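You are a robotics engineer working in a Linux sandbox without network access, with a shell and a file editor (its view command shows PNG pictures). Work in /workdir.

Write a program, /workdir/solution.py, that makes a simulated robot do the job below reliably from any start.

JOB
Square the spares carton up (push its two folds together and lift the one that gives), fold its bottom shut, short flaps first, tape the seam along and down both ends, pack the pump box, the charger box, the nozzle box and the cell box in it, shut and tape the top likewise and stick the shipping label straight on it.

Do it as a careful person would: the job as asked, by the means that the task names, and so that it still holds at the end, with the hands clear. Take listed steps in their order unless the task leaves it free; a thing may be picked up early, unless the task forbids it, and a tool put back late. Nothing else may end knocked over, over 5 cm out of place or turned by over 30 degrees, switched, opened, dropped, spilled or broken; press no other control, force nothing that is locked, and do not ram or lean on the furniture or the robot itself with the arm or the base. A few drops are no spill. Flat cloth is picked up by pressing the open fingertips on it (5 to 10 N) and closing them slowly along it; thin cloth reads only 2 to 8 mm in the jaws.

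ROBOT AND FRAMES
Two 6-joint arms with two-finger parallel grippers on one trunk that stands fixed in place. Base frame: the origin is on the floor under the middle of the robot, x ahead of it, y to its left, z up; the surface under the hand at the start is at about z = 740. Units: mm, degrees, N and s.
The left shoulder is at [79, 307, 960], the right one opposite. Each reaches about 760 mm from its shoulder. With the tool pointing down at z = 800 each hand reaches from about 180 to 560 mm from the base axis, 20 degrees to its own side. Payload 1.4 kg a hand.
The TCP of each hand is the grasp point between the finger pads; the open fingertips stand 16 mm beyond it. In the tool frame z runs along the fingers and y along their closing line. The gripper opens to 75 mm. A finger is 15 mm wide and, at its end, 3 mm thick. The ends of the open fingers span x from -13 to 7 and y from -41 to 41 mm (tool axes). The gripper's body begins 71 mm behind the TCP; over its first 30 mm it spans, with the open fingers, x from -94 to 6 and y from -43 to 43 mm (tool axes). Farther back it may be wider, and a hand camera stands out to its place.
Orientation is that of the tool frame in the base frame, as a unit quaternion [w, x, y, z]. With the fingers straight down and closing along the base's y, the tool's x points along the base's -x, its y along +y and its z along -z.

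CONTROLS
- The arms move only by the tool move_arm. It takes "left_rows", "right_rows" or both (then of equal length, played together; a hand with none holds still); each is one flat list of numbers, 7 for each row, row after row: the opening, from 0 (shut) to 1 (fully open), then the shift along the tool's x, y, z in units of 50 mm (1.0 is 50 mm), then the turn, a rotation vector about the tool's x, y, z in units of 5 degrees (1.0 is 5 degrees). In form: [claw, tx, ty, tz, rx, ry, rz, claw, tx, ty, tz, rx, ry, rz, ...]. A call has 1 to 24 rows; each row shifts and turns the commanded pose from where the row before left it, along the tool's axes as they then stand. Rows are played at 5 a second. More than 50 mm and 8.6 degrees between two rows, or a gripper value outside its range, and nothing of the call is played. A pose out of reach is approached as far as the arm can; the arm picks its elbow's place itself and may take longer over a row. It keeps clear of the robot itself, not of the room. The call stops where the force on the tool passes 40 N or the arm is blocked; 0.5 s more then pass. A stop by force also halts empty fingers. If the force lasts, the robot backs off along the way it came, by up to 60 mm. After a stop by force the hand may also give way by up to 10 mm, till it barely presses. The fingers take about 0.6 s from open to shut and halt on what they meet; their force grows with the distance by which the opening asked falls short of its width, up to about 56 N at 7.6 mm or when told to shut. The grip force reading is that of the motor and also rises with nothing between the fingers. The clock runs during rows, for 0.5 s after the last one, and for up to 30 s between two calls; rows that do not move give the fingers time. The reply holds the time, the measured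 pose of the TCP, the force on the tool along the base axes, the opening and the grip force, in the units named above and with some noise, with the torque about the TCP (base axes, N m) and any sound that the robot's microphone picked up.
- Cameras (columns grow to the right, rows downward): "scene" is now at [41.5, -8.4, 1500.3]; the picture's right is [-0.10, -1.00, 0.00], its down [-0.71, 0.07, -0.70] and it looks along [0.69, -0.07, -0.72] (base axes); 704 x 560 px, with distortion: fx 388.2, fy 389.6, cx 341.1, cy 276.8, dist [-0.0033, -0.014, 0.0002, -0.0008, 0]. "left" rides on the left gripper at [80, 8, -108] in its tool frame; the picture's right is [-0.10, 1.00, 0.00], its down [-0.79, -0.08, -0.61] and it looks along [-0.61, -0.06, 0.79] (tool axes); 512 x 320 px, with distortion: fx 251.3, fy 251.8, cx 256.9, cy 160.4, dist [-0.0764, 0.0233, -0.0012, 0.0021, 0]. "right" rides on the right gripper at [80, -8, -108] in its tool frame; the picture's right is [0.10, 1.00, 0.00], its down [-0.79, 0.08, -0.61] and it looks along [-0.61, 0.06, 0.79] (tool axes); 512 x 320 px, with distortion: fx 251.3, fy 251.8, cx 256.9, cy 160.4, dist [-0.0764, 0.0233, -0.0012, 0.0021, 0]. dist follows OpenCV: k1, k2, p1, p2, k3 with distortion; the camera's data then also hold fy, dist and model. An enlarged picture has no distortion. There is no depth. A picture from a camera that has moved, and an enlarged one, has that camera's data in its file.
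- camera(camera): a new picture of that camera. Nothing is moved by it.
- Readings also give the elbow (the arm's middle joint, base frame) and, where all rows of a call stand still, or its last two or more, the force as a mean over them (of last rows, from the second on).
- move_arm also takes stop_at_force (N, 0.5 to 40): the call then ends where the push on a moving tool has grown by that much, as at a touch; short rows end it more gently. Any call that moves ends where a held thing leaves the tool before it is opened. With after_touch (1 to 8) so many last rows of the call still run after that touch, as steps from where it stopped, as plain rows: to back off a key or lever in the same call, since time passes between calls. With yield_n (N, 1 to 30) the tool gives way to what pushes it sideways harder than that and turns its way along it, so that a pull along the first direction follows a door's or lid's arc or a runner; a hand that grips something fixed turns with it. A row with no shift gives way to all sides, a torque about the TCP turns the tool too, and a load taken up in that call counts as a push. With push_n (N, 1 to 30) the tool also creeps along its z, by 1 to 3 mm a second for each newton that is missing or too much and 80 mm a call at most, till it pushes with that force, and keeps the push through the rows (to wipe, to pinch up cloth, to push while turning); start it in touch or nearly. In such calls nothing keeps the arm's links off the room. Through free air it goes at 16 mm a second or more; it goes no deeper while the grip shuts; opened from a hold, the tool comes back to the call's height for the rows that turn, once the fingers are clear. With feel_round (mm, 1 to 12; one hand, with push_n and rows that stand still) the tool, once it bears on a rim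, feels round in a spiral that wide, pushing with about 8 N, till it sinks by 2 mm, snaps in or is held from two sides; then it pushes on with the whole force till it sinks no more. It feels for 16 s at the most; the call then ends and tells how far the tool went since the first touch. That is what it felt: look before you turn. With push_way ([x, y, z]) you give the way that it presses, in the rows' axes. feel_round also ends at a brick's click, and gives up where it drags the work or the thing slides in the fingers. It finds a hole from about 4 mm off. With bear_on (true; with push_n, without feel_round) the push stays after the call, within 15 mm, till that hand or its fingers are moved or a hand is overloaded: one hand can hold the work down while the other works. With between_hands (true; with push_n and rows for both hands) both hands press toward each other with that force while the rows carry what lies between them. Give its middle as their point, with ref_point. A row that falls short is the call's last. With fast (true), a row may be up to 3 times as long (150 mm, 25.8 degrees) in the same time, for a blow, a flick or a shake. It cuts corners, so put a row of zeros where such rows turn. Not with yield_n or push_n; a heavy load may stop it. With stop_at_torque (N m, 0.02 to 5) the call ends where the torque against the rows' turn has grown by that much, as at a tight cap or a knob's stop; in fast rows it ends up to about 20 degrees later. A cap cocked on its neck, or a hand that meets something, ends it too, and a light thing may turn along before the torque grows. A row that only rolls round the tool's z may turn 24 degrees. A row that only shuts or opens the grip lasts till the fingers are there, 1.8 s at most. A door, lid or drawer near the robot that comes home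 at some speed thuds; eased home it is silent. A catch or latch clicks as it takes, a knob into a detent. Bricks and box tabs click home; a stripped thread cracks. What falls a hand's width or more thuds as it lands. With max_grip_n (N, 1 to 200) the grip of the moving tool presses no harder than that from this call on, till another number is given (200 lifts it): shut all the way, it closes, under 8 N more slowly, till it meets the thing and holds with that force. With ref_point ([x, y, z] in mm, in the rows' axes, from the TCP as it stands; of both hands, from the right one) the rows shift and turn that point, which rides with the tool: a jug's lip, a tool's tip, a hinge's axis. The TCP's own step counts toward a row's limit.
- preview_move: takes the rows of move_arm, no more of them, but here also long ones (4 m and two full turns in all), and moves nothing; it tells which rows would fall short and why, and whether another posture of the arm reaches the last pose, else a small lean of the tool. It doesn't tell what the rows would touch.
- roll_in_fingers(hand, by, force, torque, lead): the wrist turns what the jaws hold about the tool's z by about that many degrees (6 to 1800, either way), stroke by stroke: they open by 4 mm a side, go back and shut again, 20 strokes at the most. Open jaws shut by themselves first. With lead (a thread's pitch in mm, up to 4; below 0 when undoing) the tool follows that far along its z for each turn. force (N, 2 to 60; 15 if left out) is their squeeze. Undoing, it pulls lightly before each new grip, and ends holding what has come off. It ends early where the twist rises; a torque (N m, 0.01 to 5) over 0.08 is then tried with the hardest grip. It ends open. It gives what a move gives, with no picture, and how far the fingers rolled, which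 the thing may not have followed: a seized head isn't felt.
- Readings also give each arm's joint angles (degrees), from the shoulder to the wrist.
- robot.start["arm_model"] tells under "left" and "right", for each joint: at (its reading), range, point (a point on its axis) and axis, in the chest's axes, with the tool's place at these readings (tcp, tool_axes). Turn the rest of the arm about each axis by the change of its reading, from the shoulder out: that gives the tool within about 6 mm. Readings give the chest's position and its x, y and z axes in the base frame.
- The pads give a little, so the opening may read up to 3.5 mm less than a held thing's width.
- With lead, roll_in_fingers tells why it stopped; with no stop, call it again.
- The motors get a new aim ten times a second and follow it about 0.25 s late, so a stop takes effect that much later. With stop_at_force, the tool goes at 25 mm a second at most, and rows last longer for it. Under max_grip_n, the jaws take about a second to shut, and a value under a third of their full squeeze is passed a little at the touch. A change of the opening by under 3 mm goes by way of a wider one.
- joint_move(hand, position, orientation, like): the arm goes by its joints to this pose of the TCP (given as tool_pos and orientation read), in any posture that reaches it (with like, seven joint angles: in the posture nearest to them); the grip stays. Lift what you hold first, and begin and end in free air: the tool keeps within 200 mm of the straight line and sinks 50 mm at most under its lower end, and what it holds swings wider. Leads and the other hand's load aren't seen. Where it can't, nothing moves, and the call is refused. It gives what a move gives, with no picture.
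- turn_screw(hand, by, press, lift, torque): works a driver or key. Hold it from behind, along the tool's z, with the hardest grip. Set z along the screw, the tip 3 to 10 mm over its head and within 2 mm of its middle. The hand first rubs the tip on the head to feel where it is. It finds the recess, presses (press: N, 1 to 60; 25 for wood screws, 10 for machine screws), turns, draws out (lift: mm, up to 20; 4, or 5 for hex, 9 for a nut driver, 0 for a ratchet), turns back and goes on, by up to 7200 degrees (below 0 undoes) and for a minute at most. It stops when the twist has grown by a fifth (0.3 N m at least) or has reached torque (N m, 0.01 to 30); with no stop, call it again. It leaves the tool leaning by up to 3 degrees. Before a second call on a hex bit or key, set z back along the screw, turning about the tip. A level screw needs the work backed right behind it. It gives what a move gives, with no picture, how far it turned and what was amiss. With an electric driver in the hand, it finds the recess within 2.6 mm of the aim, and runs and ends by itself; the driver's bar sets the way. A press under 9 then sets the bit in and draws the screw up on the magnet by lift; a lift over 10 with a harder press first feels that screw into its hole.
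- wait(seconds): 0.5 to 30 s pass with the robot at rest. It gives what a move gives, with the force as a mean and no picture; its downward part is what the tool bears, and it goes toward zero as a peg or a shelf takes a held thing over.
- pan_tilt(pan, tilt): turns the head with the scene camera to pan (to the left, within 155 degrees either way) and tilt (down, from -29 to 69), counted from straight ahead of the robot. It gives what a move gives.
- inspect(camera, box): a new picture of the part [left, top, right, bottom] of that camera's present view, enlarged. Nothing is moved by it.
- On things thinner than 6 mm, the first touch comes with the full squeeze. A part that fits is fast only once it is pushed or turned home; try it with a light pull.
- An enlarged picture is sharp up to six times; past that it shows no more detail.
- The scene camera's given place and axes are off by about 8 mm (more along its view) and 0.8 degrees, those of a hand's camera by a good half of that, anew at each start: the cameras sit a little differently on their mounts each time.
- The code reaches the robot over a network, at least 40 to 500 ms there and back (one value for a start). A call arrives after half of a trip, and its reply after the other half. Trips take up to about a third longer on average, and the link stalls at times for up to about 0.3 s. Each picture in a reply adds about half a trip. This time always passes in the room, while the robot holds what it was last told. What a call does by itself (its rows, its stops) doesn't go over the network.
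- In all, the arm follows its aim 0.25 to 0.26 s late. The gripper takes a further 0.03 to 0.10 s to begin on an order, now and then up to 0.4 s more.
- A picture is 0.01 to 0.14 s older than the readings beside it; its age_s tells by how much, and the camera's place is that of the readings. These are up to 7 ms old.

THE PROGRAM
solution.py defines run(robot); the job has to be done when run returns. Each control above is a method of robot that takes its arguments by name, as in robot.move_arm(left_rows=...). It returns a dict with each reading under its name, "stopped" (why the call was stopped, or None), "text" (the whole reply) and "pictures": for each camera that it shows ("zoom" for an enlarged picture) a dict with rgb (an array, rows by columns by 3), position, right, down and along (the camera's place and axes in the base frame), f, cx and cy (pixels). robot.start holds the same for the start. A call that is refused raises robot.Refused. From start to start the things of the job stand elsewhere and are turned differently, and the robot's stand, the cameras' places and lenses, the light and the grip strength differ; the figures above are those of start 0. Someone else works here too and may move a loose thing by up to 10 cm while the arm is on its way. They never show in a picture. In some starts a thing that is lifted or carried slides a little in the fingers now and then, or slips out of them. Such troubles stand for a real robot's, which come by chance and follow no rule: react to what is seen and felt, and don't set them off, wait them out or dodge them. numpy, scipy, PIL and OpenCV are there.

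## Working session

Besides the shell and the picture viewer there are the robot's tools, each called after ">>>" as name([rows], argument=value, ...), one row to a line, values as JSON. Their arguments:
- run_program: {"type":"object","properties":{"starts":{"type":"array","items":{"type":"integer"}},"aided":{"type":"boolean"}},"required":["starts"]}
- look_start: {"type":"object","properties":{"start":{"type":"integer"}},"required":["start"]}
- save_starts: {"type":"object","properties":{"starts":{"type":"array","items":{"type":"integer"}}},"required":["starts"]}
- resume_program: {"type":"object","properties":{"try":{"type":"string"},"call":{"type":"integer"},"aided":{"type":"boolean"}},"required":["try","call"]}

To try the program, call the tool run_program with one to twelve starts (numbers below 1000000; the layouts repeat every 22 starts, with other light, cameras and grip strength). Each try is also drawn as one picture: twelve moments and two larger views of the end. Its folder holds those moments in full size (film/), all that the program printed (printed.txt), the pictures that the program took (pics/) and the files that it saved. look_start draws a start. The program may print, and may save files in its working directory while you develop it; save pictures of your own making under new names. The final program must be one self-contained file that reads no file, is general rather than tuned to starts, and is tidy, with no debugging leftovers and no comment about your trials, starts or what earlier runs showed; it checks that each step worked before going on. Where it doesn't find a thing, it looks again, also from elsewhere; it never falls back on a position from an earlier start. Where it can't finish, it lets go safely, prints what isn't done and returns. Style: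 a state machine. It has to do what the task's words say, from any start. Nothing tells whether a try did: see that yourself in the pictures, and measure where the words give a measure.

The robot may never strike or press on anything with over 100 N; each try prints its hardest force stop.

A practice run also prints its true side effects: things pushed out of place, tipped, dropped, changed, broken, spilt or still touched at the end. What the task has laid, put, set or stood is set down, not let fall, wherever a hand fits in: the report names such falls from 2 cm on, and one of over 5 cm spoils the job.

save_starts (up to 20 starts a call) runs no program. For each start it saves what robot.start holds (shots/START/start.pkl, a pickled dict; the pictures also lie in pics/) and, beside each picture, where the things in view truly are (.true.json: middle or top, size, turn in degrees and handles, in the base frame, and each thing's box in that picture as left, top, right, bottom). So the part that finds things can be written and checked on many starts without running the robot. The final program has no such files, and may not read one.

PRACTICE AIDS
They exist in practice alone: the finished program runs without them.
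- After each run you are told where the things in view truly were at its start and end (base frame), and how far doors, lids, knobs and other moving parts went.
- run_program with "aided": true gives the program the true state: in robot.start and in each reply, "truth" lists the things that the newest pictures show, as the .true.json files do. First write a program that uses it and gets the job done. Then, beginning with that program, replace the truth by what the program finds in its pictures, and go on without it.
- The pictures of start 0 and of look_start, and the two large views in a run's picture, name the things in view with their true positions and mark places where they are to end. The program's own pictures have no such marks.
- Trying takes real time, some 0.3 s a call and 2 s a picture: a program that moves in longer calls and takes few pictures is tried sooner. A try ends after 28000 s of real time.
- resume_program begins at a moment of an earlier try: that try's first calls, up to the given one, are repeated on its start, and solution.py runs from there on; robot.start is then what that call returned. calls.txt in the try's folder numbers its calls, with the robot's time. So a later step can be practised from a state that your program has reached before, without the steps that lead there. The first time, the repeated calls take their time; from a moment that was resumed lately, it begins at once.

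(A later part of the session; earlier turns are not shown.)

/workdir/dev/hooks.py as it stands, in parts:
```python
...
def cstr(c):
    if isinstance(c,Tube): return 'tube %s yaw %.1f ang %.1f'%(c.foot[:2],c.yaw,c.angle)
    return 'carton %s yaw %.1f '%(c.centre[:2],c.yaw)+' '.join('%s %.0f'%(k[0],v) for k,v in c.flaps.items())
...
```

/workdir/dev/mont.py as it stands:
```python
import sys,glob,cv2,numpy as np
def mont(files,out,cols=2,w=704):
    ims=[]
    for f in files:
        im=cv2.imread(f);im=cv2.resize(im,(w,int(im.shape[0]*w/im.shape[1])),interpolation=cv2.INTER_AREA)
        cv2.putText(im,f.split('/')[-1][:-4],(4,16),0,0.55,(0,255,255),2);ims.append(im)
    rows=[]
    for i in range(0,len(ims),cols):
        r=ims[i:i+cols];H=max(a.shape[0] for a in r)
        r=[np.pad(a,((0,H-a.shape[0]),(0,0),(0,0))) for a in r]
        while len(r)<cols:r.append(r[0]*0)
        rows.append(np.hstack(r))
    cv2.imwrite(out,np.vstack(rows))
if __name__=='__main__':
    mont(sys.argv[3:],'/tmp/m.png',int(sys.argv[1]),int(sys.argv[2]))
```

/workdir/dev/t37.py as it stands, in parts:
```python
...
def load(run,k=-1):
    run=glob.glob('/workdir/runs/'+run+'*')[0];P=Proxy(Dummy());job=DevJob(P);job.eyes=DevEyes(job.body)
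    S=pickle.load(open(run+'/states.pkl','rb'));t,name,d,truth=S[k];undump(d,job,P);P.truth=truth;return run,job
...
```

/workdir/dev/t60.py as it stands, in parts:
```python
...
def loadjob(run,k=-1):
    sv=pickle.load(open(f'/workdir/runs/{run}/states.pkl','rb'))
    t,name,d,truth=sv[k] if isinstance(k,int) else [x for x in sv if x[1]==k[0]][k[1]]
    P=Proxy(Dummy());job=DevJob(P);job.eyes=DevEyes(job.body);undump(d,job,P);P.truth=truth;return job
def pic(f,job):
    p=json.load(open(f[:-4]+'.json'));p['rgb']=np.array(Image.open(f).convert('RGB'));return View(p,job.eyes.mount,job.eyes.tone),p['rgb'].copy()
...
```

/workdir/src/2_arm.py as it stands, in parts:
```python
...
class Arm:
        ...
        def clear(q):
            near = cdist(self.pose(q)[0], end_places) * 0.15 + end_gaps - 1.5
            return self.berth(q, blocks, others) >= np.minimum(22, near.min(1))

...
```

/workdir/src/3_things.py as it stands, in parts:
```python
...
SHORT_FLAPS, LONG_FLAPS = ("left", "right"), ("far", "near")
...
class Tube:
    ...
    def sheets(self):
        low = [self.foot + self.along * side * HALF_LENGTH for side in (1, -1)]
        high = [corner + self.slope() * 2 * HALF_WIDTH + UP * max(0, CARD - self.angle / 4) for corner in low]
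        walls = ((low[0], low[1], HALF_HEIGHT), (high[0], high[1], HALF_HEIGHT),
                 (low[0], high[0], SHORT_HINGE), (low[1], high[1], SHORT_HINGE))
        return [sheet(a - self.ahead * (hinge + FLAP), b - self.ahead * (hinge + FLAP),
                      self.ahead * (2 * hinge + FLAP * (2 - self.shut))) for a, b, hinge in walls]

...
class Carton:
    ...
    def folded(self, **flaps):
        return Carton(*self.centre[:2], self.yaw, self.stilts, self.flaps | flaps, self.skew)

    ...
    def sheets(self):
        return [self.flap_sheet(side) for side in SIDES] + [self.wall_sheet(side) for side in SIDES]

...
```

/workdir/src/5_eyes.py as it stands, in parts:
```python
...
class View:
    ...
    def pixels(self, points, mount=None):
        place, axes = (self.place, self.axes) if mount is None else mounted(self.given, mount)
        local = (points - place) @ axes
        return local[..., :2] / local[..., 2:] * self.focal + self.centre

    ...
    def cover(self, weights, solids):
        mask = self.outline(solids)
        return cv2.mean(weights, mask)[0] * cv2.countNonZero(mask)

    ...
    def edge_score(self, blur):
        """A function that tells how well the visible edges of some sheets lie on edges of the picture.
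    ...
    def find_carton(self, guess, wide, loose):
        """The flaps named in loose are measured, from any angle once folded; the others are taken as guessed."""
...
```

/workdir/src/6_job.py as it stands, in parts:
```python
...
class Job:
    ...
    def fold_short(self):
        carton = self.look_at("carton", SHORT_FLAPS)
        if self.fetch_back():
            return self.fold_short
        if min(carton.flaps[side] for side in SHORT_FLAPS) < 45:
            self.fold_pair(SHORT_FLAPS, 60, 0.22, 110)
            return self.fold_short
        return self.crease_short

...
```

```bash
cd /workdir; cat dev/build.py; cat dev/t60.py | head -60; cat dev/picsat.py; python dev/picsat.py 105_start356 1640 1700
```

```text
#!/usr/bin/env python3
"""build.py [final] [KEY=value ...]; at=RUN:state[:k] prints the call to resume from"""
import sys,glob,pickle,py_compile,os
src=''.join(open(f).read() for f in sorted(glob.glob('/workdir/src/[0-9]*.py')))
if 'final' in sys.argv:
    import re
    src=re.sub(r'\n    def (trace|note)\(self.*\n        pass\n','',src)
    src=re.sub(r'(?m)^ +self\.(trace|note)\(.*\n','',src)
    open('/workdir/solution.py','w').write(src.rstrip()+'\n')
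else:
    o=dict(LOOKS='True',CALFROM='None',RESUME='None',STATE='None',UNTIL='None',VERBOSE='()',MAXREP='9',RECOVER='2');extra=''
    for a in sys.argv[1:]:
        k,v=a.split('=',1)
        if k=='at':
            run,st,*n=v.split(':');run=os.path.basename(sorted(glob.glob('/workdir/runs/'+run+'*'),key=len)[0])
            t=[x[0] for x in pickle.load(open(f'/workdir/runs/{run}/states.pkl','rb')) if x[1]==st][int(n[0]) if n else 0]
            c=[l.split() for l in open(f'/workdir/runs/{run}/calls.txt')];c=[x for x in c if x and x[0].isdigit() and float(x[1])<=t+0.051]
            print('resume',run,'call',c[-1][0],c[-1][1],t);o['RESUME']=repr(run)
        elif k=='x': extra+=open('/workdir/dev/'+v).read()
        elif k in('STATE','UNTIL','CALFROM'): o[k]=repr(v)
        elif k=='VERBOSE': o[k]='True' if v=='1' else repr(tuple(v.split(',')))
        else: o[k]=v
    open('/workdir/solution.py','w').write(src+''.join(f'{k}={v}\n' for k,v in o.items())+open('/workdir/dev/hooks.py').read()+extra)
py_compile.compile('/workdir/solution.py',doraise=True)
exec(open('/workdir/dev/t37.py').read().split("\nif __name__")[0])
from PIL import Image
import json
def loadjob(run,k=-1):
    sv=pickle.load(open(f'/workdir/runs/{run}/states.pkl','rb'))
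    t,name,d,truth=sv[k] if isinstance(k,int) else [x for x in sv if x[1]==k[0]][k[1]]
    P=Proxy(Dummy());job=DevJob(P);job.eyes=DevEyes(job.body);undump(d,job,P);P.truth=truth;return job
def pic(f,job):
    p=json.load(open(f[:-4]+'.json'));p['rgb']=np.array(Image.open(f).convert('RGB'));return View(p,job.eyes.mount,job.eyes.tone),p['rgb'].copy()
if __name__=='__main__':
    job=loadjob('080_start103',('pack',1));v,im=pic('/workdir/runs/082_start103/pics/653_zoom.png',job)
    im=cv2.resize(im,None,fx=2,fy=2);im=(255*(im/255.)**.6).astype(np.uint8)
    R=job.right;q=vec(21.6,39,98.7,36.7,89.4,-69.4);place,axes,pts,lines=R.chain(q)
    P=lambda p:tuple((v.pixels(p)*2).astype(int).tolist())
    ax=lines[4]*np.sign(lines[4][0]);print(pts[4],ax,lines[3])
    for d in range(-40,101,20):
        ring=pts[4]+ax*d+28*np.array([turn(ax,a)@lines[3] for a in range(0,360,15)])
        cv2.polylines(im,[(v.pixels(ring)*2).astype(np.int32)],True,(255,255,0) if d else (255,0,0),1);cv2.putText(im,str(d),P(pts[4]+ax*d),0,.5,(0,255,0))
    for s in job.carton.sheets(): cv2.polylines(im,[(v.pixels(s)*2).astype(np.int32)],True,(0,255,255),1)
    cv2.circle(im,P(pts[3]),6,(255,0,0),-1)
    cv2.imwrite('/tmp/m.png',im[:800,100:1100,::-1])
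"""picsat.py RUN t0 t1: the pictures of inspect calls between these times"""
import sys,glob,os,re
def pics(run):
    run=sorted(glob.glob('/workdir/runs/'+run+'*'),key=len)[0]
    c=[l.split() for l in open(run+'/calls.txt')];c=[x for x in c if x and x[0].isdigit() and x[3] in('inspect','camera')]
    f=sorted(glob.glob(run+'/pics/*_zoom.png')+glob.glob(run+'/pics/*_scene.png'),key=lambda f:int(os.path.basename(f).split('_')[0]))
    f=f[len(f)-len(c):]
    return [(float(x[1]),g) for x,g in zip(c,f)]
if __name__=='__main__':
    print(*[g for t,g in pics(sys.argv[1]) if float(sys.argv[2])<=t<=float(sys.argv[3])])
/workdir/runs/105_start356/pics/911_zoom.png /workdir/runs/105_start356/pics/912_zoom.png /workdir/runs/105_start356/pics/913_zoom.png /workdir/runs/105_start356/pics/914_zoom.png /workdir/runs/105_start356/pics/917_zoom.png /workdir/runs/105_start356/pics/932_zoom.png /workdir/runs/105_start356/pics/933_zoom.png /workdir/runs/105_start356/pics/934_zoom.png /workdir/runs/105_start356/pics/935_zoom.png
```

```bash
cd /workdir; python dev/mont.py 3 600 runs/105_start356/pics/{911,912,914,932,933,935}_zoom.png; sed -n 1,330p src/5_eyes.py
```

```text
# ---------------------------------------------------------------------------------------------- seeing

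HEAD = (-12.0, 50.0)  # pan and tilt
HEADS = [HEAD, (13.0, 58.0), (-37.0, 58.0)]  # for looking again from elsewhere
CAMERA_DOUBT = vec(5, 5, 8, 0.6, 0.6, 0.6)  # how far its place and its axes may be off
WOOD = vec(0.15, -0.32)  # colours are the logarithms of red and of blue over green
COLOURS = {"pump": (-0.5, 0.47), "charger": (0.4, -1.15), "nozzle": (-0.7, -0.5), "cell": (0.25, 0.65),
           "gun": (0.95, -0.2)}
CIRCLE = yawed(np.arange(0, 360, 15)) @ AHEAD
WHOLE_TABLE, IN_FRONT = over_table((170, 900), (-800, 400), 80), over_table((350, 530), (-500, 150), 0)
# Where the head is turned and what is enlarged, in the search for a thing.
SEARCH = [(HEAD, WHOLE_TABLE)] + [(HEAD, over_table((170, 750), (y, y + 480), 80)) for y in (-80, -440, -800)] \
    + [(head, WHOLE_TABLE) for head in HEADS[1:]]
FINGER_CONE = np.array([(x, side * y, z) for z, y, xs in ((12.2, 2.8, (-5.7, 5)), (-18, 7.7, (-34, 5.5)))
                        for x in xs for side in (1, -1)])


class Unseen(Trouble):
    """A thing was looked for and not found."""


def soft(value, middle, width):
    """From -1 well under middle to 1 well over it."""
    return np.clip((value - middle) / width, -1, 1)


def mounted(camera, mount):
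    """A camera's place and axes, shifted and turned in its own frame."""
    return camera[0] + camera[1] @ mount[:3], camera[1] @ rotation_of(mount[3:])


def climb(score, start, steps, rounds=2):
    """The numbers near start that score best, and their score."""
    best, steps = np.array(start, float), np.array(steps, float)
    for _ in range(rounds):
        simplex = np.vstack([0 * steps, np.eye(len(steps))]) - 1 / (len(steps) + 1)
        found = minimize(lambda x: -score(*(best + x * steps)), simplex[0], method="Nelder-Mead",
                         options={"initial_simplex": simplex, "xatol": 0.03, "fatol": np.inf, "maxfev": 300})
        best, steps = best + found.x * steps, -steps / 2
    return best, -found.fun


def best_of(score, starts, steps, keep=3):
    """Climbs from the few most promising of many starts."""
    starts = sorted(starts, key=lambda start: -score(*start))[:keep]
    return max((climb(score, start, steps) for start in starts), key=lambda found: found[1])


class View:
    """An enlarged picture of the head camera, as maps that are 1 for a kind of surface and -1 for others."""

    def __init__(self, picture, mount, tone):
        self.given = np.array(picture["position"]), np.array([picture[way] for way in ("right", "down", "along")]).T
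        self.place, self.axes = mounted(self.given, mount)
        self.focal, self.centre = picture["f"], vec(picture["cx"], picture["cy"])
        red, green, blue = np.log(cv2.GaussianBlur(picture["rgb"].astype(np.float32), (0, 0), 1.2) + 2).transpose(2, 0, 1)
        self.clear = np.ones(green.shape, np.float32)  # 0 where an arm may be in the way
        self.tone = tone or self.table_tone(red - green, blue - green, green)
        self.red, self.blue, self.light = red - green - self.tone[0], blue - green - self.tone[1], green - self.tone[2]
        self.warmth = self.red + 0.45 * self.blue  # card is warmer than the table, in light and in shade

    def table_tone(self, red, blue, light):
        """The picture's cast and brightness, from the table, which is the cooler of the two browns in front."""
        front = (self.outline([IN_FRONT]) > 0) & (red - blue > 0.25)
        brown = np.hypot(red - np.median(red[front]), blue - np.median(blue[front])) < 0.11
        brown &= self.outline([WHOLE_TABLE]) > 0
        warmth = (red + 0.45 * blue)[brown]
        wood = np.abs(warmth - np.percentile(warmth, 35)) < 0.025
        red, blue, light = (float(np.median(part[brown][wood])) for part in (red, blue, light))
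        return red - float(WOOD[0]), blue - float(WOOD[1]), light

    def pixels(self, points, mount=None):
        place, axes = (self.place, self.axes) if mount is None else mounted(self.given, mount)
        local = (points - place) @ axes
        return local[..., :2] / local[..., 2:] * self.focal + self.centre

    def on_plane(self, pixels, height):
        rays = np.insert((pixels - self.centre) / self.focal, 2, 1, -1) @ self.axes.T
        return self.place + rays * (height - self.place[2]) / rays[..., 2:]

    def scale(self, points):
        """Pixels to the mm."""
        return self.focal / ((points - self.place) @ self.axes[:, 2])

    def hide(self, balls):
        balls = balls[self.scale(balls[:, :3]) > 0]
        for pixel, radius in zip(self.pixels(balls[:, :3]), self.scale(balls[:, :3]) * (balls[:, 3] * 1.2 + 14)):
            cv2.circle(self.clear, np.clip(pixel, -9999, 9999).astype(int).tolist(), int(min(radius, 2000)), 0, -1)

    def coloured(self, name):
        colour = vec(*COLOURS[name])
        x, y = (colour / (colour @ colour)).tolist()
        share = self.red * x + self.blue * y
        return np.minimum(soft(share, 0.62, 0.12), soft(0.33 * share, np.abs(self.red * y - self.blue * x), 0.08))

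    def brown(self):
        return np.minimum(soft(-self.blue, 0.18, 0.05), soft(self.red, 0.04, 0.05))

    def grey(self):
        return soft(0.2, np.hypot(self.red, self.blue), 0.07)

    def white(self):
        return np.minimum(self.grey(), soft(self.light, -0.25, 0.2))

    def dark(self):
        return np.minimum(soft(0.25, np.hypot(self.red, self.blue), 0.07), soft(-self.light, 0.3, 0.2))

    def card(self):
        """Card or tape; the gun's roll, the boxes and black shade count neither way."""
        card = np.minimum(self.brown(), soft(self.warmth, 0.035, 0.02))
        return card * (np.hypot(self.red, self.blue) < 0.6) * (self.light > -2.2)

    def filled(self, weights):
        """A map with the gaps that print leaves in it filled in."""
        size = int(6 * self.scale(self.on_plane(vec(*self.light.shape[::-1]) / 2, TABLE_Z))) | 1
        return cv2.morphologyEx(weights, cv2.MORPH_CLOSE, np.ones((size, size)))

    def bare(self):
        return np.minimum(np.minimum(self.brown(), soft(0.035, self.warmth, 0.02)), soft(self.blue, -0.5, 0.05))

    def outline(self, solids):
        """The pixels that some convex solids, each given by its corners, cover."""
        mask = np.zeros(self.clear.shape, np.uint8)
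        for corners in solids:
            hull = cv2.convexHull((self.pixels(corners).clip(-9999, 9999) * 16).astype(np.int32))
            cv2.fillConvexPoly(mask, hull, 1, shift=4)
        return mask

    def cover(self, weights, solids):
        mask = self.outline(solids)
        return cv2.mean(weights, mask)[0] * cv2.countNonZero(mask)

    def share(self, weights, solids):
        """The mean of a map over what is seen of some solids."""
        return self.cover(weights * self.clear, solids) / max(self.cover(self.clear, solids), 30)

    def blobs(self, weights, height, count=4):
        """Where the largest patches of a map lie, if they are at that height over the table's room."""
        mask = cv2.morphologyEx((weights > 0).astype(np.uint8), cv2.MORPH_OPEN, np.ones((3, 3)))
        _, _, stats, middles = cv2.connectedComponentsWithStats(mask)
        places = self.on_plane(middles[1 + np.argsort(-stats[1:, 4])], height)[:, :2]
        return places[((places > WHOLE_TABLE[0, :2]) & (places < WHOLE_TABLE[-1, :2])).all(1)][:count]

    def edge_score(self, blur):
        """A function that tells how well the visible edges of some sheets lie on edges of the picture.

        An edge is a step in warmth or light, or the line of fluting where card is cut.
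        """
        fluting = np.abs(self.light - cv2.GaussianBlur(self.light, (0, 0), 3)) * (self.light > -1.8)
        maps = np.dstack([np.clip(self.warmth, -0.02, 0.09) / 0.04, self.light / 0.2, self.clear, fluting / 0.04])
        maps = cv2.GaussianBlur(maps, (0, 0), blur)
        along = np.linspace(0.06, 0.94, 12)[:, None]

        def score(sheets):
            sheets = np.array(sheets)
            points = (sheets[:, :, None] * (1 - along) + np.roll(sheets, -1, 1)[:, :, None] * along).reshape(-1, 12, 3)
            first, second = sheets[:, 1] - sheets[:, 0], sheets[:, 3] - sheets[:, 0]
            normals = np.cross(first, second)
            into_sheet = np.linalg.inv(np.stack([first, second, normals], -1))
            start = np.einsum("sij,snj->sni", into_sheet, points.reshape(1, -1, 3) - sheets[:, :1])
            ray = np.einsum("sij,nj->sni", into_sheet, unit(self.place - points.reshape(-1, 3)))
            far = -start[..., 2:] / ray[..., 2:]
            inside = np.abs(start[..., :2] + ray[..., :2] * far - 0.5).max(-1) < 0.495
            seen = ~(inside & (far[..., 0] > 5)).any(0).reshape(-1, 12)
            pixels = self.pixels(points)
            run = pixels[:, -1] - pixels[:, 0]
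            aside = (unit(run + 1e-6)[:, ::-1] * (1, -1) * blur * 1.5)[:, None]
            one, on, other = (cv2.remap(maps, (pixels + way * aside).astype(np.float32), None, cv2.INTER_LINEAR)
                              for way in (1, 0, -1))
            step = np.sqrt(((one - other)[..., :2] ** 2).sum(-1) + on[..., 3] ** 2)
            worth = (step / (step + 1) - 0.3) * seen * (on[..., 2] > 0.98)
            facing = np.abs((unit(normals) * unit(self.place - sheets.mean(1))).sum(1))
            return worth.mean(1) @ (np.linalg.norm(run, axis=1) * np.repeat(np.minimum(1, facing / 0.15), 4))
        return score

    # ---- finding things; each gives what it found and how sure it is, from -1 to 1

    def find_fingertip(self, place, axes):
        """The pixel of the shut fingers' tip."""
        tip, size = place + axes @ FINGERTIP, int(20 * self.scale(place))
        u, v = self.pixels(tip).astype(int)
        cone = self.outline([place + FINGER_CONE @ axes.T])[v - size:v + size + 1, u - size:u + size + 1]
        disc = cv2.circle(np.zeros(cone.shape, np.float32), (size, size), size, 1, -1)
        pattern = np.where(cone, disc / (disc * cone).sum(), -disc / (disc * (1 - cone)).sum()) / 2
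        finger = np.minimum(self.grey(), soft(-self.light, 0.2, 0.15))
        _, sure, _, corner = cv2.minMaxLoc(cv2.matchTemplate(finger, pattern, cv2.TM_CCORR))
        return self.pixels(tip) + corner - vec(u, v) + size, sure

    def find_box(self, name, floor=TABLE_Z):
        """A box is its own colour and whatever else near that is not brown: its white stripe and its print."""
        colour = (self.coloured(name) * self.clear > 0).astype(np.uint8)
        others = np.max([self.coloured(other) for other in COLOURS if other != name], 0)
        weights = np.minimum(soft(np.hypot(self.red - 0.19, 0.8 * (self.blue + 0.35)), 0.17, 0.05), -others)
        weights = (np.minimum(self.filled(weights), 0.7) + np.float32(0.3) * colour) * self.clear

        def score(x, y, yaw):
            return self.cover(weights, [box_corners(box_block(name, x, y, yaw, floor))])

        starts = [(*(place + yawed(yaw)[:2, 1] * aside), yaw) for place in self.blobs(colour, floor + 25)
                  for yaw in range(0, 180, 20) for aside in (-10, 0, 10)]
        if not starts:
            return None, -1
        box = box_block(name, *best_of(score, starts, (8, 8, 12))[0], floor)
        return box, min(self.share(weights, [box_corners(box)]), 3 * self.share(colour, [box_corners(box)]))

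    def find_gun(self):
        red = self.coloured("gun") * self.clear

        def score(*pose):
            gun = Gun(*pose)
            return self.cover(red, gun_red_parts(gun.centre, gun.axes))

        starts = [(*(place - yawed(yaw)[:2] @ ROLL), yaw) for place in self.blobs(red, TABLE_Z + 58)
                  for yaw in range(0, 360, 8)]
        if not starts:
            return None, -1
        gun = Gun(*best_of(score, starts, (8, 8, 5))[0])
        return gun, self.share(red, gun_red_parts(gun.centre, gun.axes))

    def find_held_gun(self, centre, axes):
        """The pose of the gun in the hand, which may be shifted and turned about the grip from the one given."""
        red, black = self.coloured("gun") * self.clear, self.dark() * self.clear
        tape = self.filled(soft(self.red, 0.28, 0.04)) * self.clear
        pivot, area = centre + axes @ TAPING_GRIP.place, self.scale(centre) ** 2

        def pose(*numbers):
            turned = rotation_of(vec(*numbers[3:]))
            return pivot + numbers[:3] + turned @ (centre - pivot), turned @ axes

        def score(*numbers):
            *orange, end = gun_tape_parts(*pose(*numbers))
            fit = self.cover(tape, orange) + self.cover(black - tape, [end]) + self.cover(red, gun_red_parts(*pose(*numbers))[:1])
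            return fit / area - np.square(numbers) @ vec(2, 2, 2, 3, 3, 3)

        starts = [(0, 0, 0, *(axes @ (0, y, z))) for y in range(-15, 16, 5) for z in range(-15, 16, 5)]
        found = pose(*best_of(score, starts, (4, 4, 4, 3, 3, 3), 2)[0])
        return found, self.share(tape, gun_tape_parts(*found)[1:3])

    def find_label(self):
        """The label as it lies on its dark feeder."""
        paper, dark = self.filled(self.white()) * self.clear, self.dark() * self.clear
        on_label = paper - dark

        def score(*pose):
            label = label_block(*pose)
            return self.cover(on_label, [box_corners(label)]) + self.cover(dark, [box_corners(feeder_block(label))]) / 2

        starts = [(x + ahead, y + aside, yaw) for x, y in self.blobs(dark, LABEL_Z - 20, 6)
                  for ahead in (-45, -15) for aside in (-20, 0, 20) for yaw in range(-40, 41, 20)]
        if not starts:
            return None, -1
        label = label_block(*best_of(score, starts, (10, 10, 10))[0])
        on_feeder = self.share(np.maximum(dark, self.outline([box_corners(label)])), [box_corners(feeder_block(label))])
        return label, min(self.share(paper, [box_corners(label)]), on_feeder + 0.1)

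    def find_leaflet(self):
        """The middle of the leaflet's foot, where white paper meets the table, and its yaw."""
        paper, brown = self.filled(self.white()) * self.clear, self.brown() * self.clear

        def strip(x, y, yaw, reach):
            foot, half = vec(x, y, TABLE_Z), yawed(yaw) @ LEFT * 210
            return [sheet(foot - half, foot + half, yawed(yaw) @ reach)]

        def score(*pose):
            return self.cover(paper, strip(*pose, vec(14, 0, 38))) + self.cover(brown, strip(*pose, -AHEAD * 45))

        pose, _ = best_of(score, itertools.product(range(450, 850, 15), range(-450, 0, 50), (0,)), (10, 25, 3))
        return tuple(pose), self.share(paper, strip(*pose, vec(14, 0, 38)))

    def find_table(self, x, y):
        """The corners of the part of the table that lies short of a point on it: how far brown reaches from there."""
        xs, ys = np.arange(x, x - 450, -2), y + np.arange(-600, 601, 2)
        grid = np.stack(np.broadcast_arrays(xs[:, None], ys, TABLE_Z), -1)
        brown = cv2.remap(self.brown(), self.pixels(grid).astype(np.float32), None, cv2.INTER_LINEAR, borderValue=-1)
        near = np.cumsum(np.percentile(brown[:, 120:-120], 65, axis=1)).argmax()
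        columns = np.percentile(brown[:near + 1], 75, axis=0)
        right, left = (300 + way * np.cumsum(columns[300::way]).argmax() for way in (-1, 1))
        return np.array([(xs[near], ys[right]), (x, ys[left])])

    def find_sheets(self, build, guess, wide, steps, scans=()):
        """Fits a thing of card, which build makes from some numbers, first by its outline and then by its edges.

        The leaflet's drawings can lead the outline astray, so the edges are also tried from the guess and from turns
        of both. scans lists (index, values): those numbers are tried through their whole range as well.
        """
        card = self.card() * self.clear
        scale = self.scale(build(*guess).sheets()[0][0])
        coarse, fine = self.edge_score(3.5 * scale), self.edge_score(1.6 * scale)

        def score(edges, *numbers):
            sheets = build(*numbers).sheets()
            return self.cover(card, sheets) / (scale * 14) + (edges(sheets) if edges else 0)

        def scanned(edges, numbers):
            for index, values in scans:
                tries = [np.concatenate([numbers[:index], [value], numbers[index + 1:]]) for value in values]
                numbers = max(tries, key=lambda numbers: score(edges, *numbers))
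            return numbers

        guess = vec(*guess)
        rough = best_of(lambda *pose: score(None, *pose, *guess[3:]), poses_near(*guess[:3], wide), (15, 15, 6), 1)[0]
        rest, shifts = scanned(coarse, np.append(rough, guess[3:]))[3:], itertools.product((-10, 0, 10), repeat=3)
        starts = [pose + vec(*shift) * (1, 1, 0.5) for shift, pose in itertools.product(shifts, (rough, guess[:3]))]
        starts = [rough, guess[:3], max(starts, key=lambda pose: score(coarse, *pose, *rest))]
        numbers = max((climb(lambda *numbers: score(coarse, *numbers), np.append(pose, rest), steps, 1) for pose in starts),
                      key=lambda found: found[1])[0]
        numbers = climb(lambda *numbers: score(fine, *numbers), scanned(fine, numbers), np.array(steps) / 2)[0]
        thing = build(*numbers)
        return thing, self.share(card, thing.sheets()) / max(0.7, self.share(np.abs(card), thing.sheets()))

    def find_tube(self, guess, wide):
        guess = guess or Tube(*WHOLE_TABLE.mean(0)[:2], 0, 0)
        return self.find_sheets(lambda x, y, yaw, angle: Tube(x, y, yaw, max(angle, 0), guess.shut),
                                (*guess.foot[:2], guess.yaw, guess.angle), wide, (6, 6, 2, 5), [(3, range(0, 130, 4))])

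    def find_carton(self, guess, wide, loose):
        """The flaps named in loose are measured, from any angle once folded; the others are taken as guessed."""
        slack = 12 if guess.stilts else 3  # the taped bottom keeps it square

        def build(x, y, yaw, skew, *flaps):
            flaps = {side: min(angle, guess.flaps[side] + 10) for side, angle in zip(loose, flaps)}
            return Carton(x, y, yaw, guess.stilts, guess.flaps | flaps, np.clip(skew, -slack, slack))

        packed = (np.max([self.coloured(name) for name in BOX_SIZES] + [self.white()], 0) > 0).astype(np.uint8)
        packed *= self.outline([guess.top + CIRCLE * 70 * (1, 1, 0)])
        self.clear *= 1 - cv2.dilate(cv2.erode(packed, np.ones((3, 3))), np.ones((21, 21)))
        numbers = *guess.centre[:2], guess.yaw, guess.skew, *(guess.flaps[side] for side in loose)
        return self.find_sheets(build, numbers, wide, (5, 5, 2, 2) + (6,) * len(loose),
                                [(k, range(-9, 100, 3)) for k, side in enumerate(loose, 4) if guess.flaps[side] > 25])
```

View /tmp/m.png

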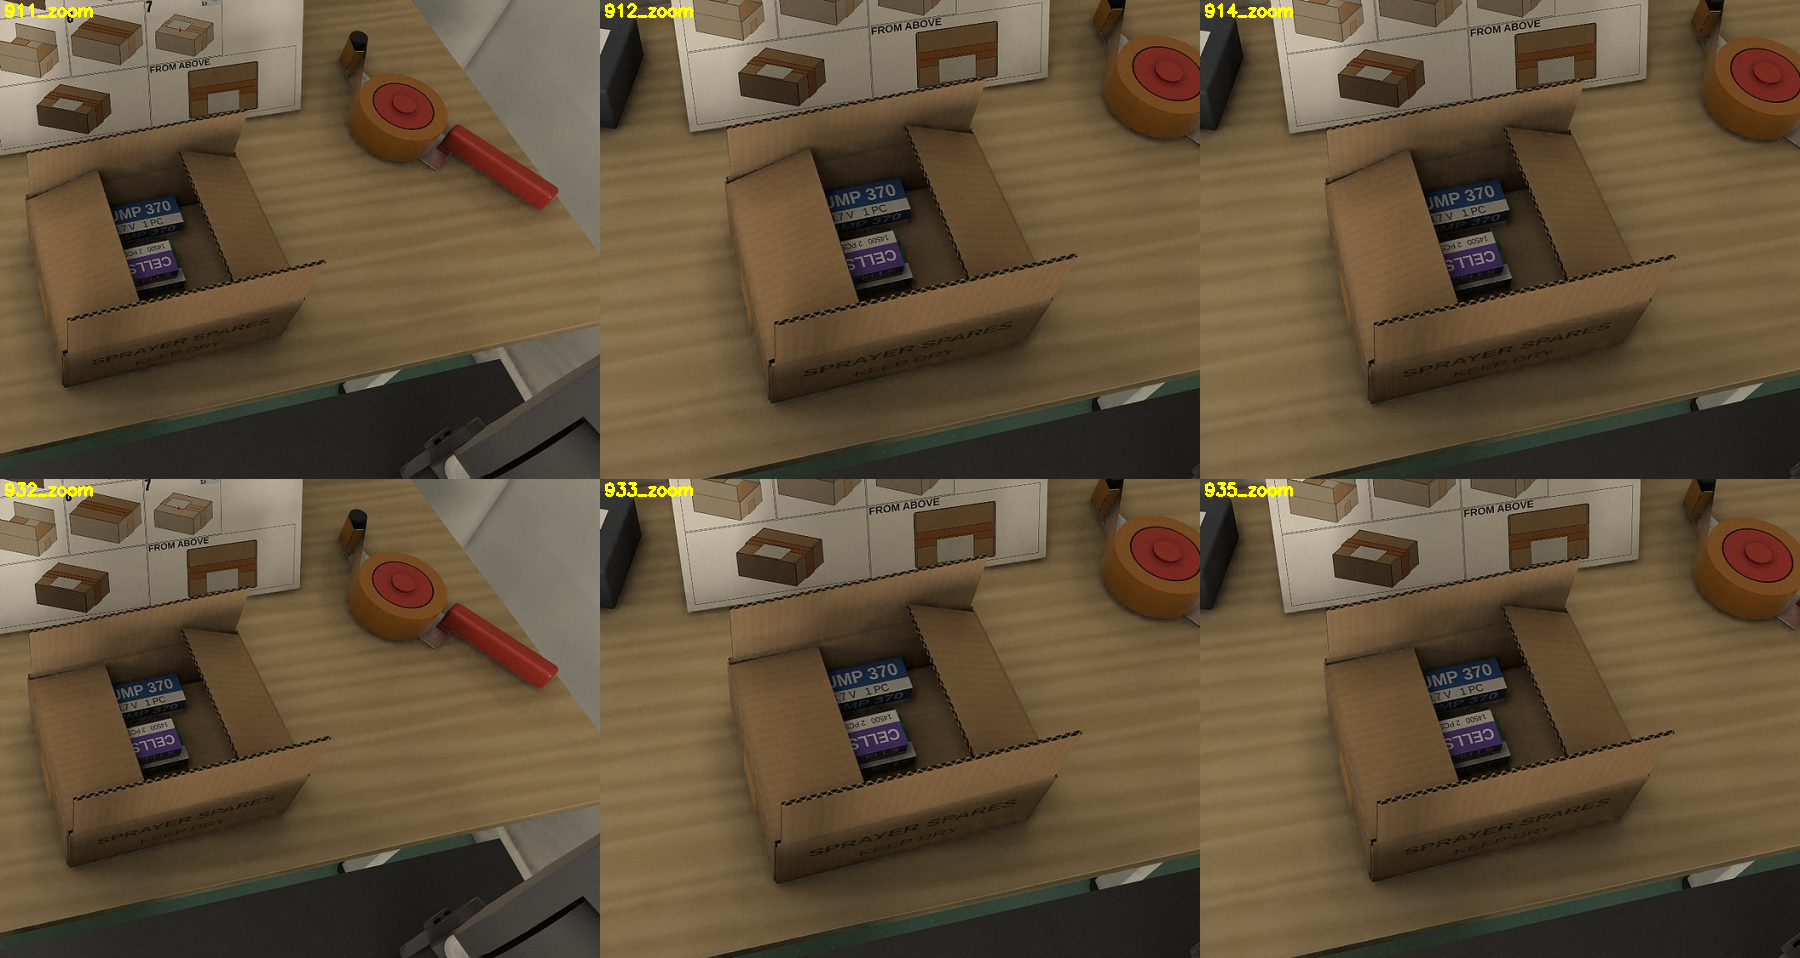

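```bash
cd /workdir; sed -n 330,517p src/5_eyes.py; cat dev/evalsee.py
```

```text
    def find_stuck_label(self, carton):
        paper = self.filled(self.white()) * self.clear * self.outline([carton.top + CIRCLE * 160])
        paper = np.where(self.outline(carton.sheets()), paper, np.minimum(paper, 0))

        def score(*pose):
            return self.cover(paper, [box_corners(label_block(*pose, carton.top[2]))])

        starts = [(*place, carton.yaw + yaw) for place in self.blobs(paper, carton.top[2]) for yaw in range(0, 180, 15)]
        if not starts:
            return None, -1
        label = label_block(*best_of(score, starts, (8, 8, 6))[0], carton.top[2])
        return label, self.share(paper, [box_corners(label)])


def poses_near(x, y, yaw, wide):
    steps = range(-240, 241, 60) if wide else (-40, 0, 40)
    return [(x + dx, y + dy, yaw + turned) for dx in steps for dy in steps for turned in (-20, 0, 20)]


def solids_of(thing):
    return [box_corners(block) for block in blocks_of(thing)]


class Eyes:
    """The head camera: aims enlarged pictures, finds things in them, and calibrates itself and the arms."""

    def __init__(self, body):
        self.body = body
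        self.mount = np.zeros(6)  # how far the camera is shifted and turned from where it is said to be
        self.tone = self.head = self.wide = self.table_top = None
        self.sightings = []

    def turn_head(self, head):
        if head != self.head:
            self.head = head
            self.body.take(self.body.robot.pan_tilt(pan=head[0], tilt=head[1]))
            self.body.wait(0.5)
            self.wide = View(self.body.robot.camera(camera="scene")["pictures"]["scene"], self.mount, (0, 0, 0))

    def view(self, points, margin=50.0, head=HEAD, hide_loads=True):
        """A new picture that shows some points with a margin round them."""
        self.turn_head(head)
        pixels, whole = self.wide.pixels(points, self.mount), vec(*self.wide.light.shape[::-1])
        size = np.ptp(pixels, axis=0) + 2 * margin * self.wide.scale(points).max()
        size = whole * np.clip((size / whole).max(), 1 / 6, 1)
        corner = np.clip((pixels.min(0) + pixels.max(0) - size) / 2, 0, whole - size)
        reply = self.body.robot.inspect(camera="scene", box=np.append(corner, corner + size).astype(int).tolist())
        view = View(reply["pictures"]["zoom"], self.mount, self.tone)
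        self.tone = view.tone
        for arm in self.body.arms:
            view.hide(arm.balls(loaded=hide_loads)[0])
        return view

    def find(self, what, guess, finder, least):
        """Looks closely where a thing should be; failing that all over the table, also with the head turned.

        finder takes a view, a guess and whether to search widely; least is how sure it has to be.
        """
        for head, region in ([(HEAD, None)] if guess else []) + SEARCH:
            thing = guess if region is None else finder(self.view(region, 0, head), guess, True)[0]
            for _ in range(2):
                if thing is None:
                    break
                points = np.vstack(solids_of(thing))
                view = self.view(points, head=head)
                thing, sure = finder(view, thing, False)
                if sure > least and np.linalg.norm(np.vstack(solids_of(thing)).mean(0) - points.mean(0)) < 40:
                    return thing
        raise Unseen(f"the {what} is not to be seen")

    def missing(self, things):
        """The names of those things in whose place bare table has come to light."""
        shapes = {name: gun_red_parts(thing.centre, thing.axes) if isinstance(thing, Gun) else
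                  thing.sheets()[4:] if isinstance(thing, Carton) else solids_of(thing) for name, thing in things.items()}
        view = self.view(np.vstack(sum(shapes.values(), [])), 20)
        bare = cv2.erode((view.bare() > 0.3) * view.clear, np.ones((5, 5)))
        return [name for name, solids in shapes.items()
                if view.cover(bare, solids) > min(0.2 * view.outline(solids).sum(), 2500 * view.scale(solids[0][0]) ** 2)]

    def taped(self, carton):
        """Tape is much less blue than the bare card on both sides of it; on the end, seen aslant, it is paler."""
        view = self.view(np.vstack(carton.sheets()))
        *top, end = (view.share(view.blue, [patch - carton.across * 52, patch + carton.across * 52])
                     - view.share(view.blue, [patch]) for patch in carton.seam_patches())
        return min(top) > 0.15 and end > 0.045

    def still_there(self, label):
        view = self.view(box_corners(label))
        return view.share(view.filled(view.white()), [box_corners(label)]) > 0.5

    def tube(self, guess):
        return self.find("carton", guess, View.find_tube, 0.72)

    def carton(self, guess, loose=()):
        """The standing carton; where it is not found with the flaps as guessed, all of them are measured."""
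        try:
            return self.find("carton", guess, lambda view, near, wide: view.find_carton(near, wide, loose), 0.65)
        except Unseen:
            if len(loose) == len(SIDES):
                raise
            return self.carton(guess.folded(**dict.fromkeys(SIDES, 90)), tuple(SIDES))

    def on_table(self, what, guess, finder, least, but=(), beyond=130):
        """Finds a small thing on the table, at most beyond past the leaflet; but lists things that it is not."""
        def find_there(view, *_):
            view.clear *= 1 - view.outline([solid for thing in but for solid in solids_of(thing)])
            view.clear *= view.outline([over_table(*(self.table_top + ((-40, -20), (beyond, 20))).T, 80)])
            return finder(view)

        return self.find(what, guess, find_there, least)

    def gun(self, guess):
        return self.on_table("tape gun", guess, View.find_gun, 0.6)

    def grip_on_gun(self, arm):
        """How the gun really sits in the hand."""
        self.body.wait(0.5)
        guess = TAPING_GRIP.thing_pose(*arm.pose())
        found, sure = self.view(np.vstack(gun_tape_parts(*guess)), 45, hide_loads=False).find_held_gun(*guess)
        if sure < 0.5 or np.linalg.norm(found[0] - guess[0] + (found[1] - guess[1]) @ ROLLER) > 22:
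            raise Trouble("the gun has slid in the hand")
        return TAPING_GRIP.as_found(arm.pose(), found)

    def label(self, guess):
        return self.on_table("label", guess, View.find_label, 0.8, beyond=240)

    def stuck_label(self, carton):
        return self.find("label", carton, lambda view, *_: view.find_stuck_label(carton), 0.7)

    def box(self, name, guess, but=()):
        return self.on_table(f"{name} box", guess, lambda view: view.find_box(name), 0.5, but)

    def packed_box(self, name, guess, carton):
        """A box in the open carton, as far as the near side lets it be seen; None if there is none."""
        view = self.view(box_corners(guess), 70)
        near = [carton.flap_sheet("near"), carton.wall_sheet("near")]
        view.clear *= view.outline([np.vstack(carton.sheets())]) * (1 - cv2.dilate(view.outline(near), np.ones((15, 15))))
        box, sure = view.find_box(name, guess.centre[2] - guess.half[2])
        return box if sure > 0.4 else None

    def table(self):
        """The leaflet's foot, and the corners of the part of the table that is in view."""
        for head in HEADS:
            self.tone = None
            view = self.view(WHOLE_TABLE, 0, head)
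            leaflet, sure = view.find_leaflet()
            if sure > 0.35:
                self.table_top = view.find_table(*leaflet[:2])
                return leaflet, self.table_top
        raise Unseen("the leaflet is not to be seen")

    def sight(self, arm, on_table=False):
        """Notes where the camera sees an arm's shut fingertips."""
        self.body.wait(0.5)
        view = self.view(arm.tip()[None], 60)
        pixel, sure = view.find_fingertip(*arm.pose())
        if sure > 0.8:
            self.sightings.append((arm, arm.read, view.given, (pixel - view.centre) / view.focal, on_table))
        return sure > 0.8

    def calibrate(self):
        """Fits the camera's mount, the arms' bases and their joints' zeros to the sightings; tells how many agree."""
        spread = np.concatenate([CAMERA_DOUBT, ARM_DOUBT, ARM_DOUBT])

        def adopt(numbers):
            self.mount = numbers[:6]
            for arm, errors in zip(self.body.arms, numbers[6:].reshape(2, -1)):
                arm.correct(errors)

        def misfit(shares):
            adopt(shares * spread)
            misses = []
            for arm, q, given, ray, on_table in self.sightings:
                place, axes = arm.pose(q)
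                tip, (camera, camera_axes) = place + axes @ FINGERTIP, mounted(given, self.mount)
                local = (tip - camera) @ camera_axes
                misses += [*(local[:2] - ray * local[2]), on_table * (tip[2] - np.abs(axes[2]) @ TIP_HALF - TABLE_Z)]
            return np.concatenate([misses, 1.3 * shares])

        while True:
            fit = least_squares(misfit, np.zeros(len(spread)), loss="soft_l1", f_scale=2.0)
            misses = np.linalg.norm(misfit(fit.x)[:-len(spread)].reshape(-1, 3), axis=1)
            if misses.max() < 5:
                return len(misses)
            del self.sightings[misses.argmax()]


exec(open('/workdir/dev/t60.py').read().split("\nif __name__=='__main__':\n    job")[0])
import time
P_=builtins.print
part=int(sys.argv[1]);step=int(sys.argv[2]);out=[];T=0;n=0
job=loadjob('104_start334',('pack',0))
files=sorted(glob.glob('/workdir/runs/09[2-9]*/see_*.pkl'))[part::step]
for f in files:
    g,c,truth,mount,tone,z,clear=pickle.load(open(f,'rb'));g=undump(g,job,None);c=undump(c,job,None)
    if g is None: continue
    try: t=true_carton(type('P',(),dict(truth=truth))(),g)
    except Exception: continue
    v=View(z,mount,tone);v.clear=clear.astype(np.float32);t0=time.time()
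    if isinstance(g,Tube): r,sure=v.find_tube(g,False)
    else: r,sure=v.find_carton(g,False,tuple(k for k in SIDES if g.flaps[k]!=c.flaps[k]))
    T+=time.time()-t0;n+=1
    a,b=cs(c)-cs(t),cs(r)-cs(t)
    if np.abs(a-b)[:3].max()>2.5 or np.abs(a-b).max()>7 or sure<.75: P_(f[14:],type(g).__name__,'old',a.round(),'new',b.round(),'%.2f'%sure)
P_(n,T/n)
```

```bash
cd /workdir; export OMP_NUM_THREADS=1 OPENBLAS_NUM_THREADS=1; cat > dev/t90.py <<'EOF'
exec(open('/workdir/dev/t60.py').read().split("\nif __name__=='__main__':\n    job")[0])
P_=builtins.print
sv=pickle.load(open('/workdir/runs/105_start356/states.pkl','rb'))
job=loadjob('105_start356',('crease_short',3))
P_(cstr(job.carton))
v,im=pic('/workdir/runs/105_start356/pics/914_zoom.png',job)
g=job.carton
r,sure=v.find_carton(g,False,SHORT_FLAPS);P_(cstr(r),sure)
scale=v.scale(g.centre);coarse,fine=v.edge_score(3.5*scale),v.edge_score(1.6*scale)
card=v.card()*v.clear
P_(scale)
for a in range(45,100,3):
    s=r.folded(right=a).sheets()
    P_(a,round(v.cover(card,s)/(scale*14)),round(coarse(s),1),round(fine(s),1))
im=(im*(0.4+0.6*v.clear[...,None])).astype(np.uint8);im=(255*(im/255.)**.6).astype(np.uint8)
im2=im.copy()
for s in r.sheets(): cv2.polylines(im,[v.pixels(s).astype(np.int32)],True,(0,255,255),1)
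for s in r.folded(right=60).sheets(): cv2.polylines(im2,[v.pixels(s).astype(np.int32)],True,(0,255,255),1)
cv2.imwrite('/tmp/m.png',np.hstack([im,im2])[...,::-1])
EOF
python dev/t90.py; grep -h "crease_short.*see\|fold_short.*see" runs/10[345]_start*/log.txt | sed 's/.*err \[//; s/\]//' | awk '{if ($4>12||$4<-12||$5>12||$5<-12) n++; t++} END {print n,t}'; grep -H "see carton" runs/10[0-5]_start*/log.txt | grep "crease_short\|fold_short" | sed 's/\(.*\)err \[/\1 @ /; s/\]$//' | awk -F@ '{split($2,a," "); if (a[4]>12||a[4]<-12||a[5]>12||a[5]<-12) print}' | cut -c1-200
```

```text
carton [ 332.7 -169.4] yaw 1.2 l 66 r 76 f 0 n 0
carton [ 332.6 -169.3] yaw 1.2 l 75 r 86 f 0 n 0 0.8993767563900524
1.2582545054991687
45 3817 1123.3 1024.7
48 3853 1122.0 1023.9
51 3890 1126.9 1026.3
54 3926 1171.2 1029.7
57 3960 1205.5 1117.1
60 3992 1224.9 1150.6
63 4018 1212.9 1119.3
66 4042 1175.7 1075.3
69 4067 1151.5 1066.8
72 4089 1153.0 1050.4
75 4110 1146.2 1043.2
78 4128 1150.5 1045.6
81 4143 1147.6 1046.8
84 4153 1147.2 1043.6
87 4162 1148.1 1041.6
90 4171 1149.5 1042.3
93 4178 1154.0 1047.8
96 4182 1155.4 1052.3
99 4186 1156.0 1052.0
7 238
runs/101_start240/log.txt:== crease_short 643   see carton [ 417.1 -227.6] yaw 5.0 l 100 r 60 f 0 n 0  @  -4  -1   0 -13  -4   1   1
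runs/104_start334/log.txt:== crease_short 857   see carton [ 334.1 -186.8] yaw 3.5 l 44 r 64 f 0 n 0  @  -3  -5  -1 -68   0   1   1
runs/104_start338/log.txt:== crease_short 647   see carton [ 416.7 -275.5] yaw -1.1 l 3 r 64 f 0 n 0  @    0   -4    1 -105    0    0    0
runs/105_start356/log.txt:== fold_short 1645   see carton [ 332.7 -169.4] yaw 1.2 l 66 r 76 f 0 n 0  @ -6 -5 -1 -2 15 -1  0
runs/105_start356/log.txt:== crease_short 1645   see carton [ 332.6 -169.3] yaw 1.2 l 75 r 86 f 0 n 0  @ -6 -5 -1  7 25 -1  0
runs/105_start356/log.txt:== crease_short 1686   see carton [ 332.2 -174.2] yaw 2.1 l 85 r 96 f 0 n 0  @ -6 -6  0 -7 36 -1  0
runs/105_start356/log.txt:== crease_short 2104   see carton [ 340.6 -166.3] yaw -0.3 l 76 r 62 f -0 n 3  @  -7  -5   0 -15   1  -2   2
runs/105_start371/log.txt:== crease_short 710   see carton [ 370.7 -207.9] yaw -6.3 l 48 r 65 f 0 n 0  @ -18  -5   0 -68   0   1   1
```

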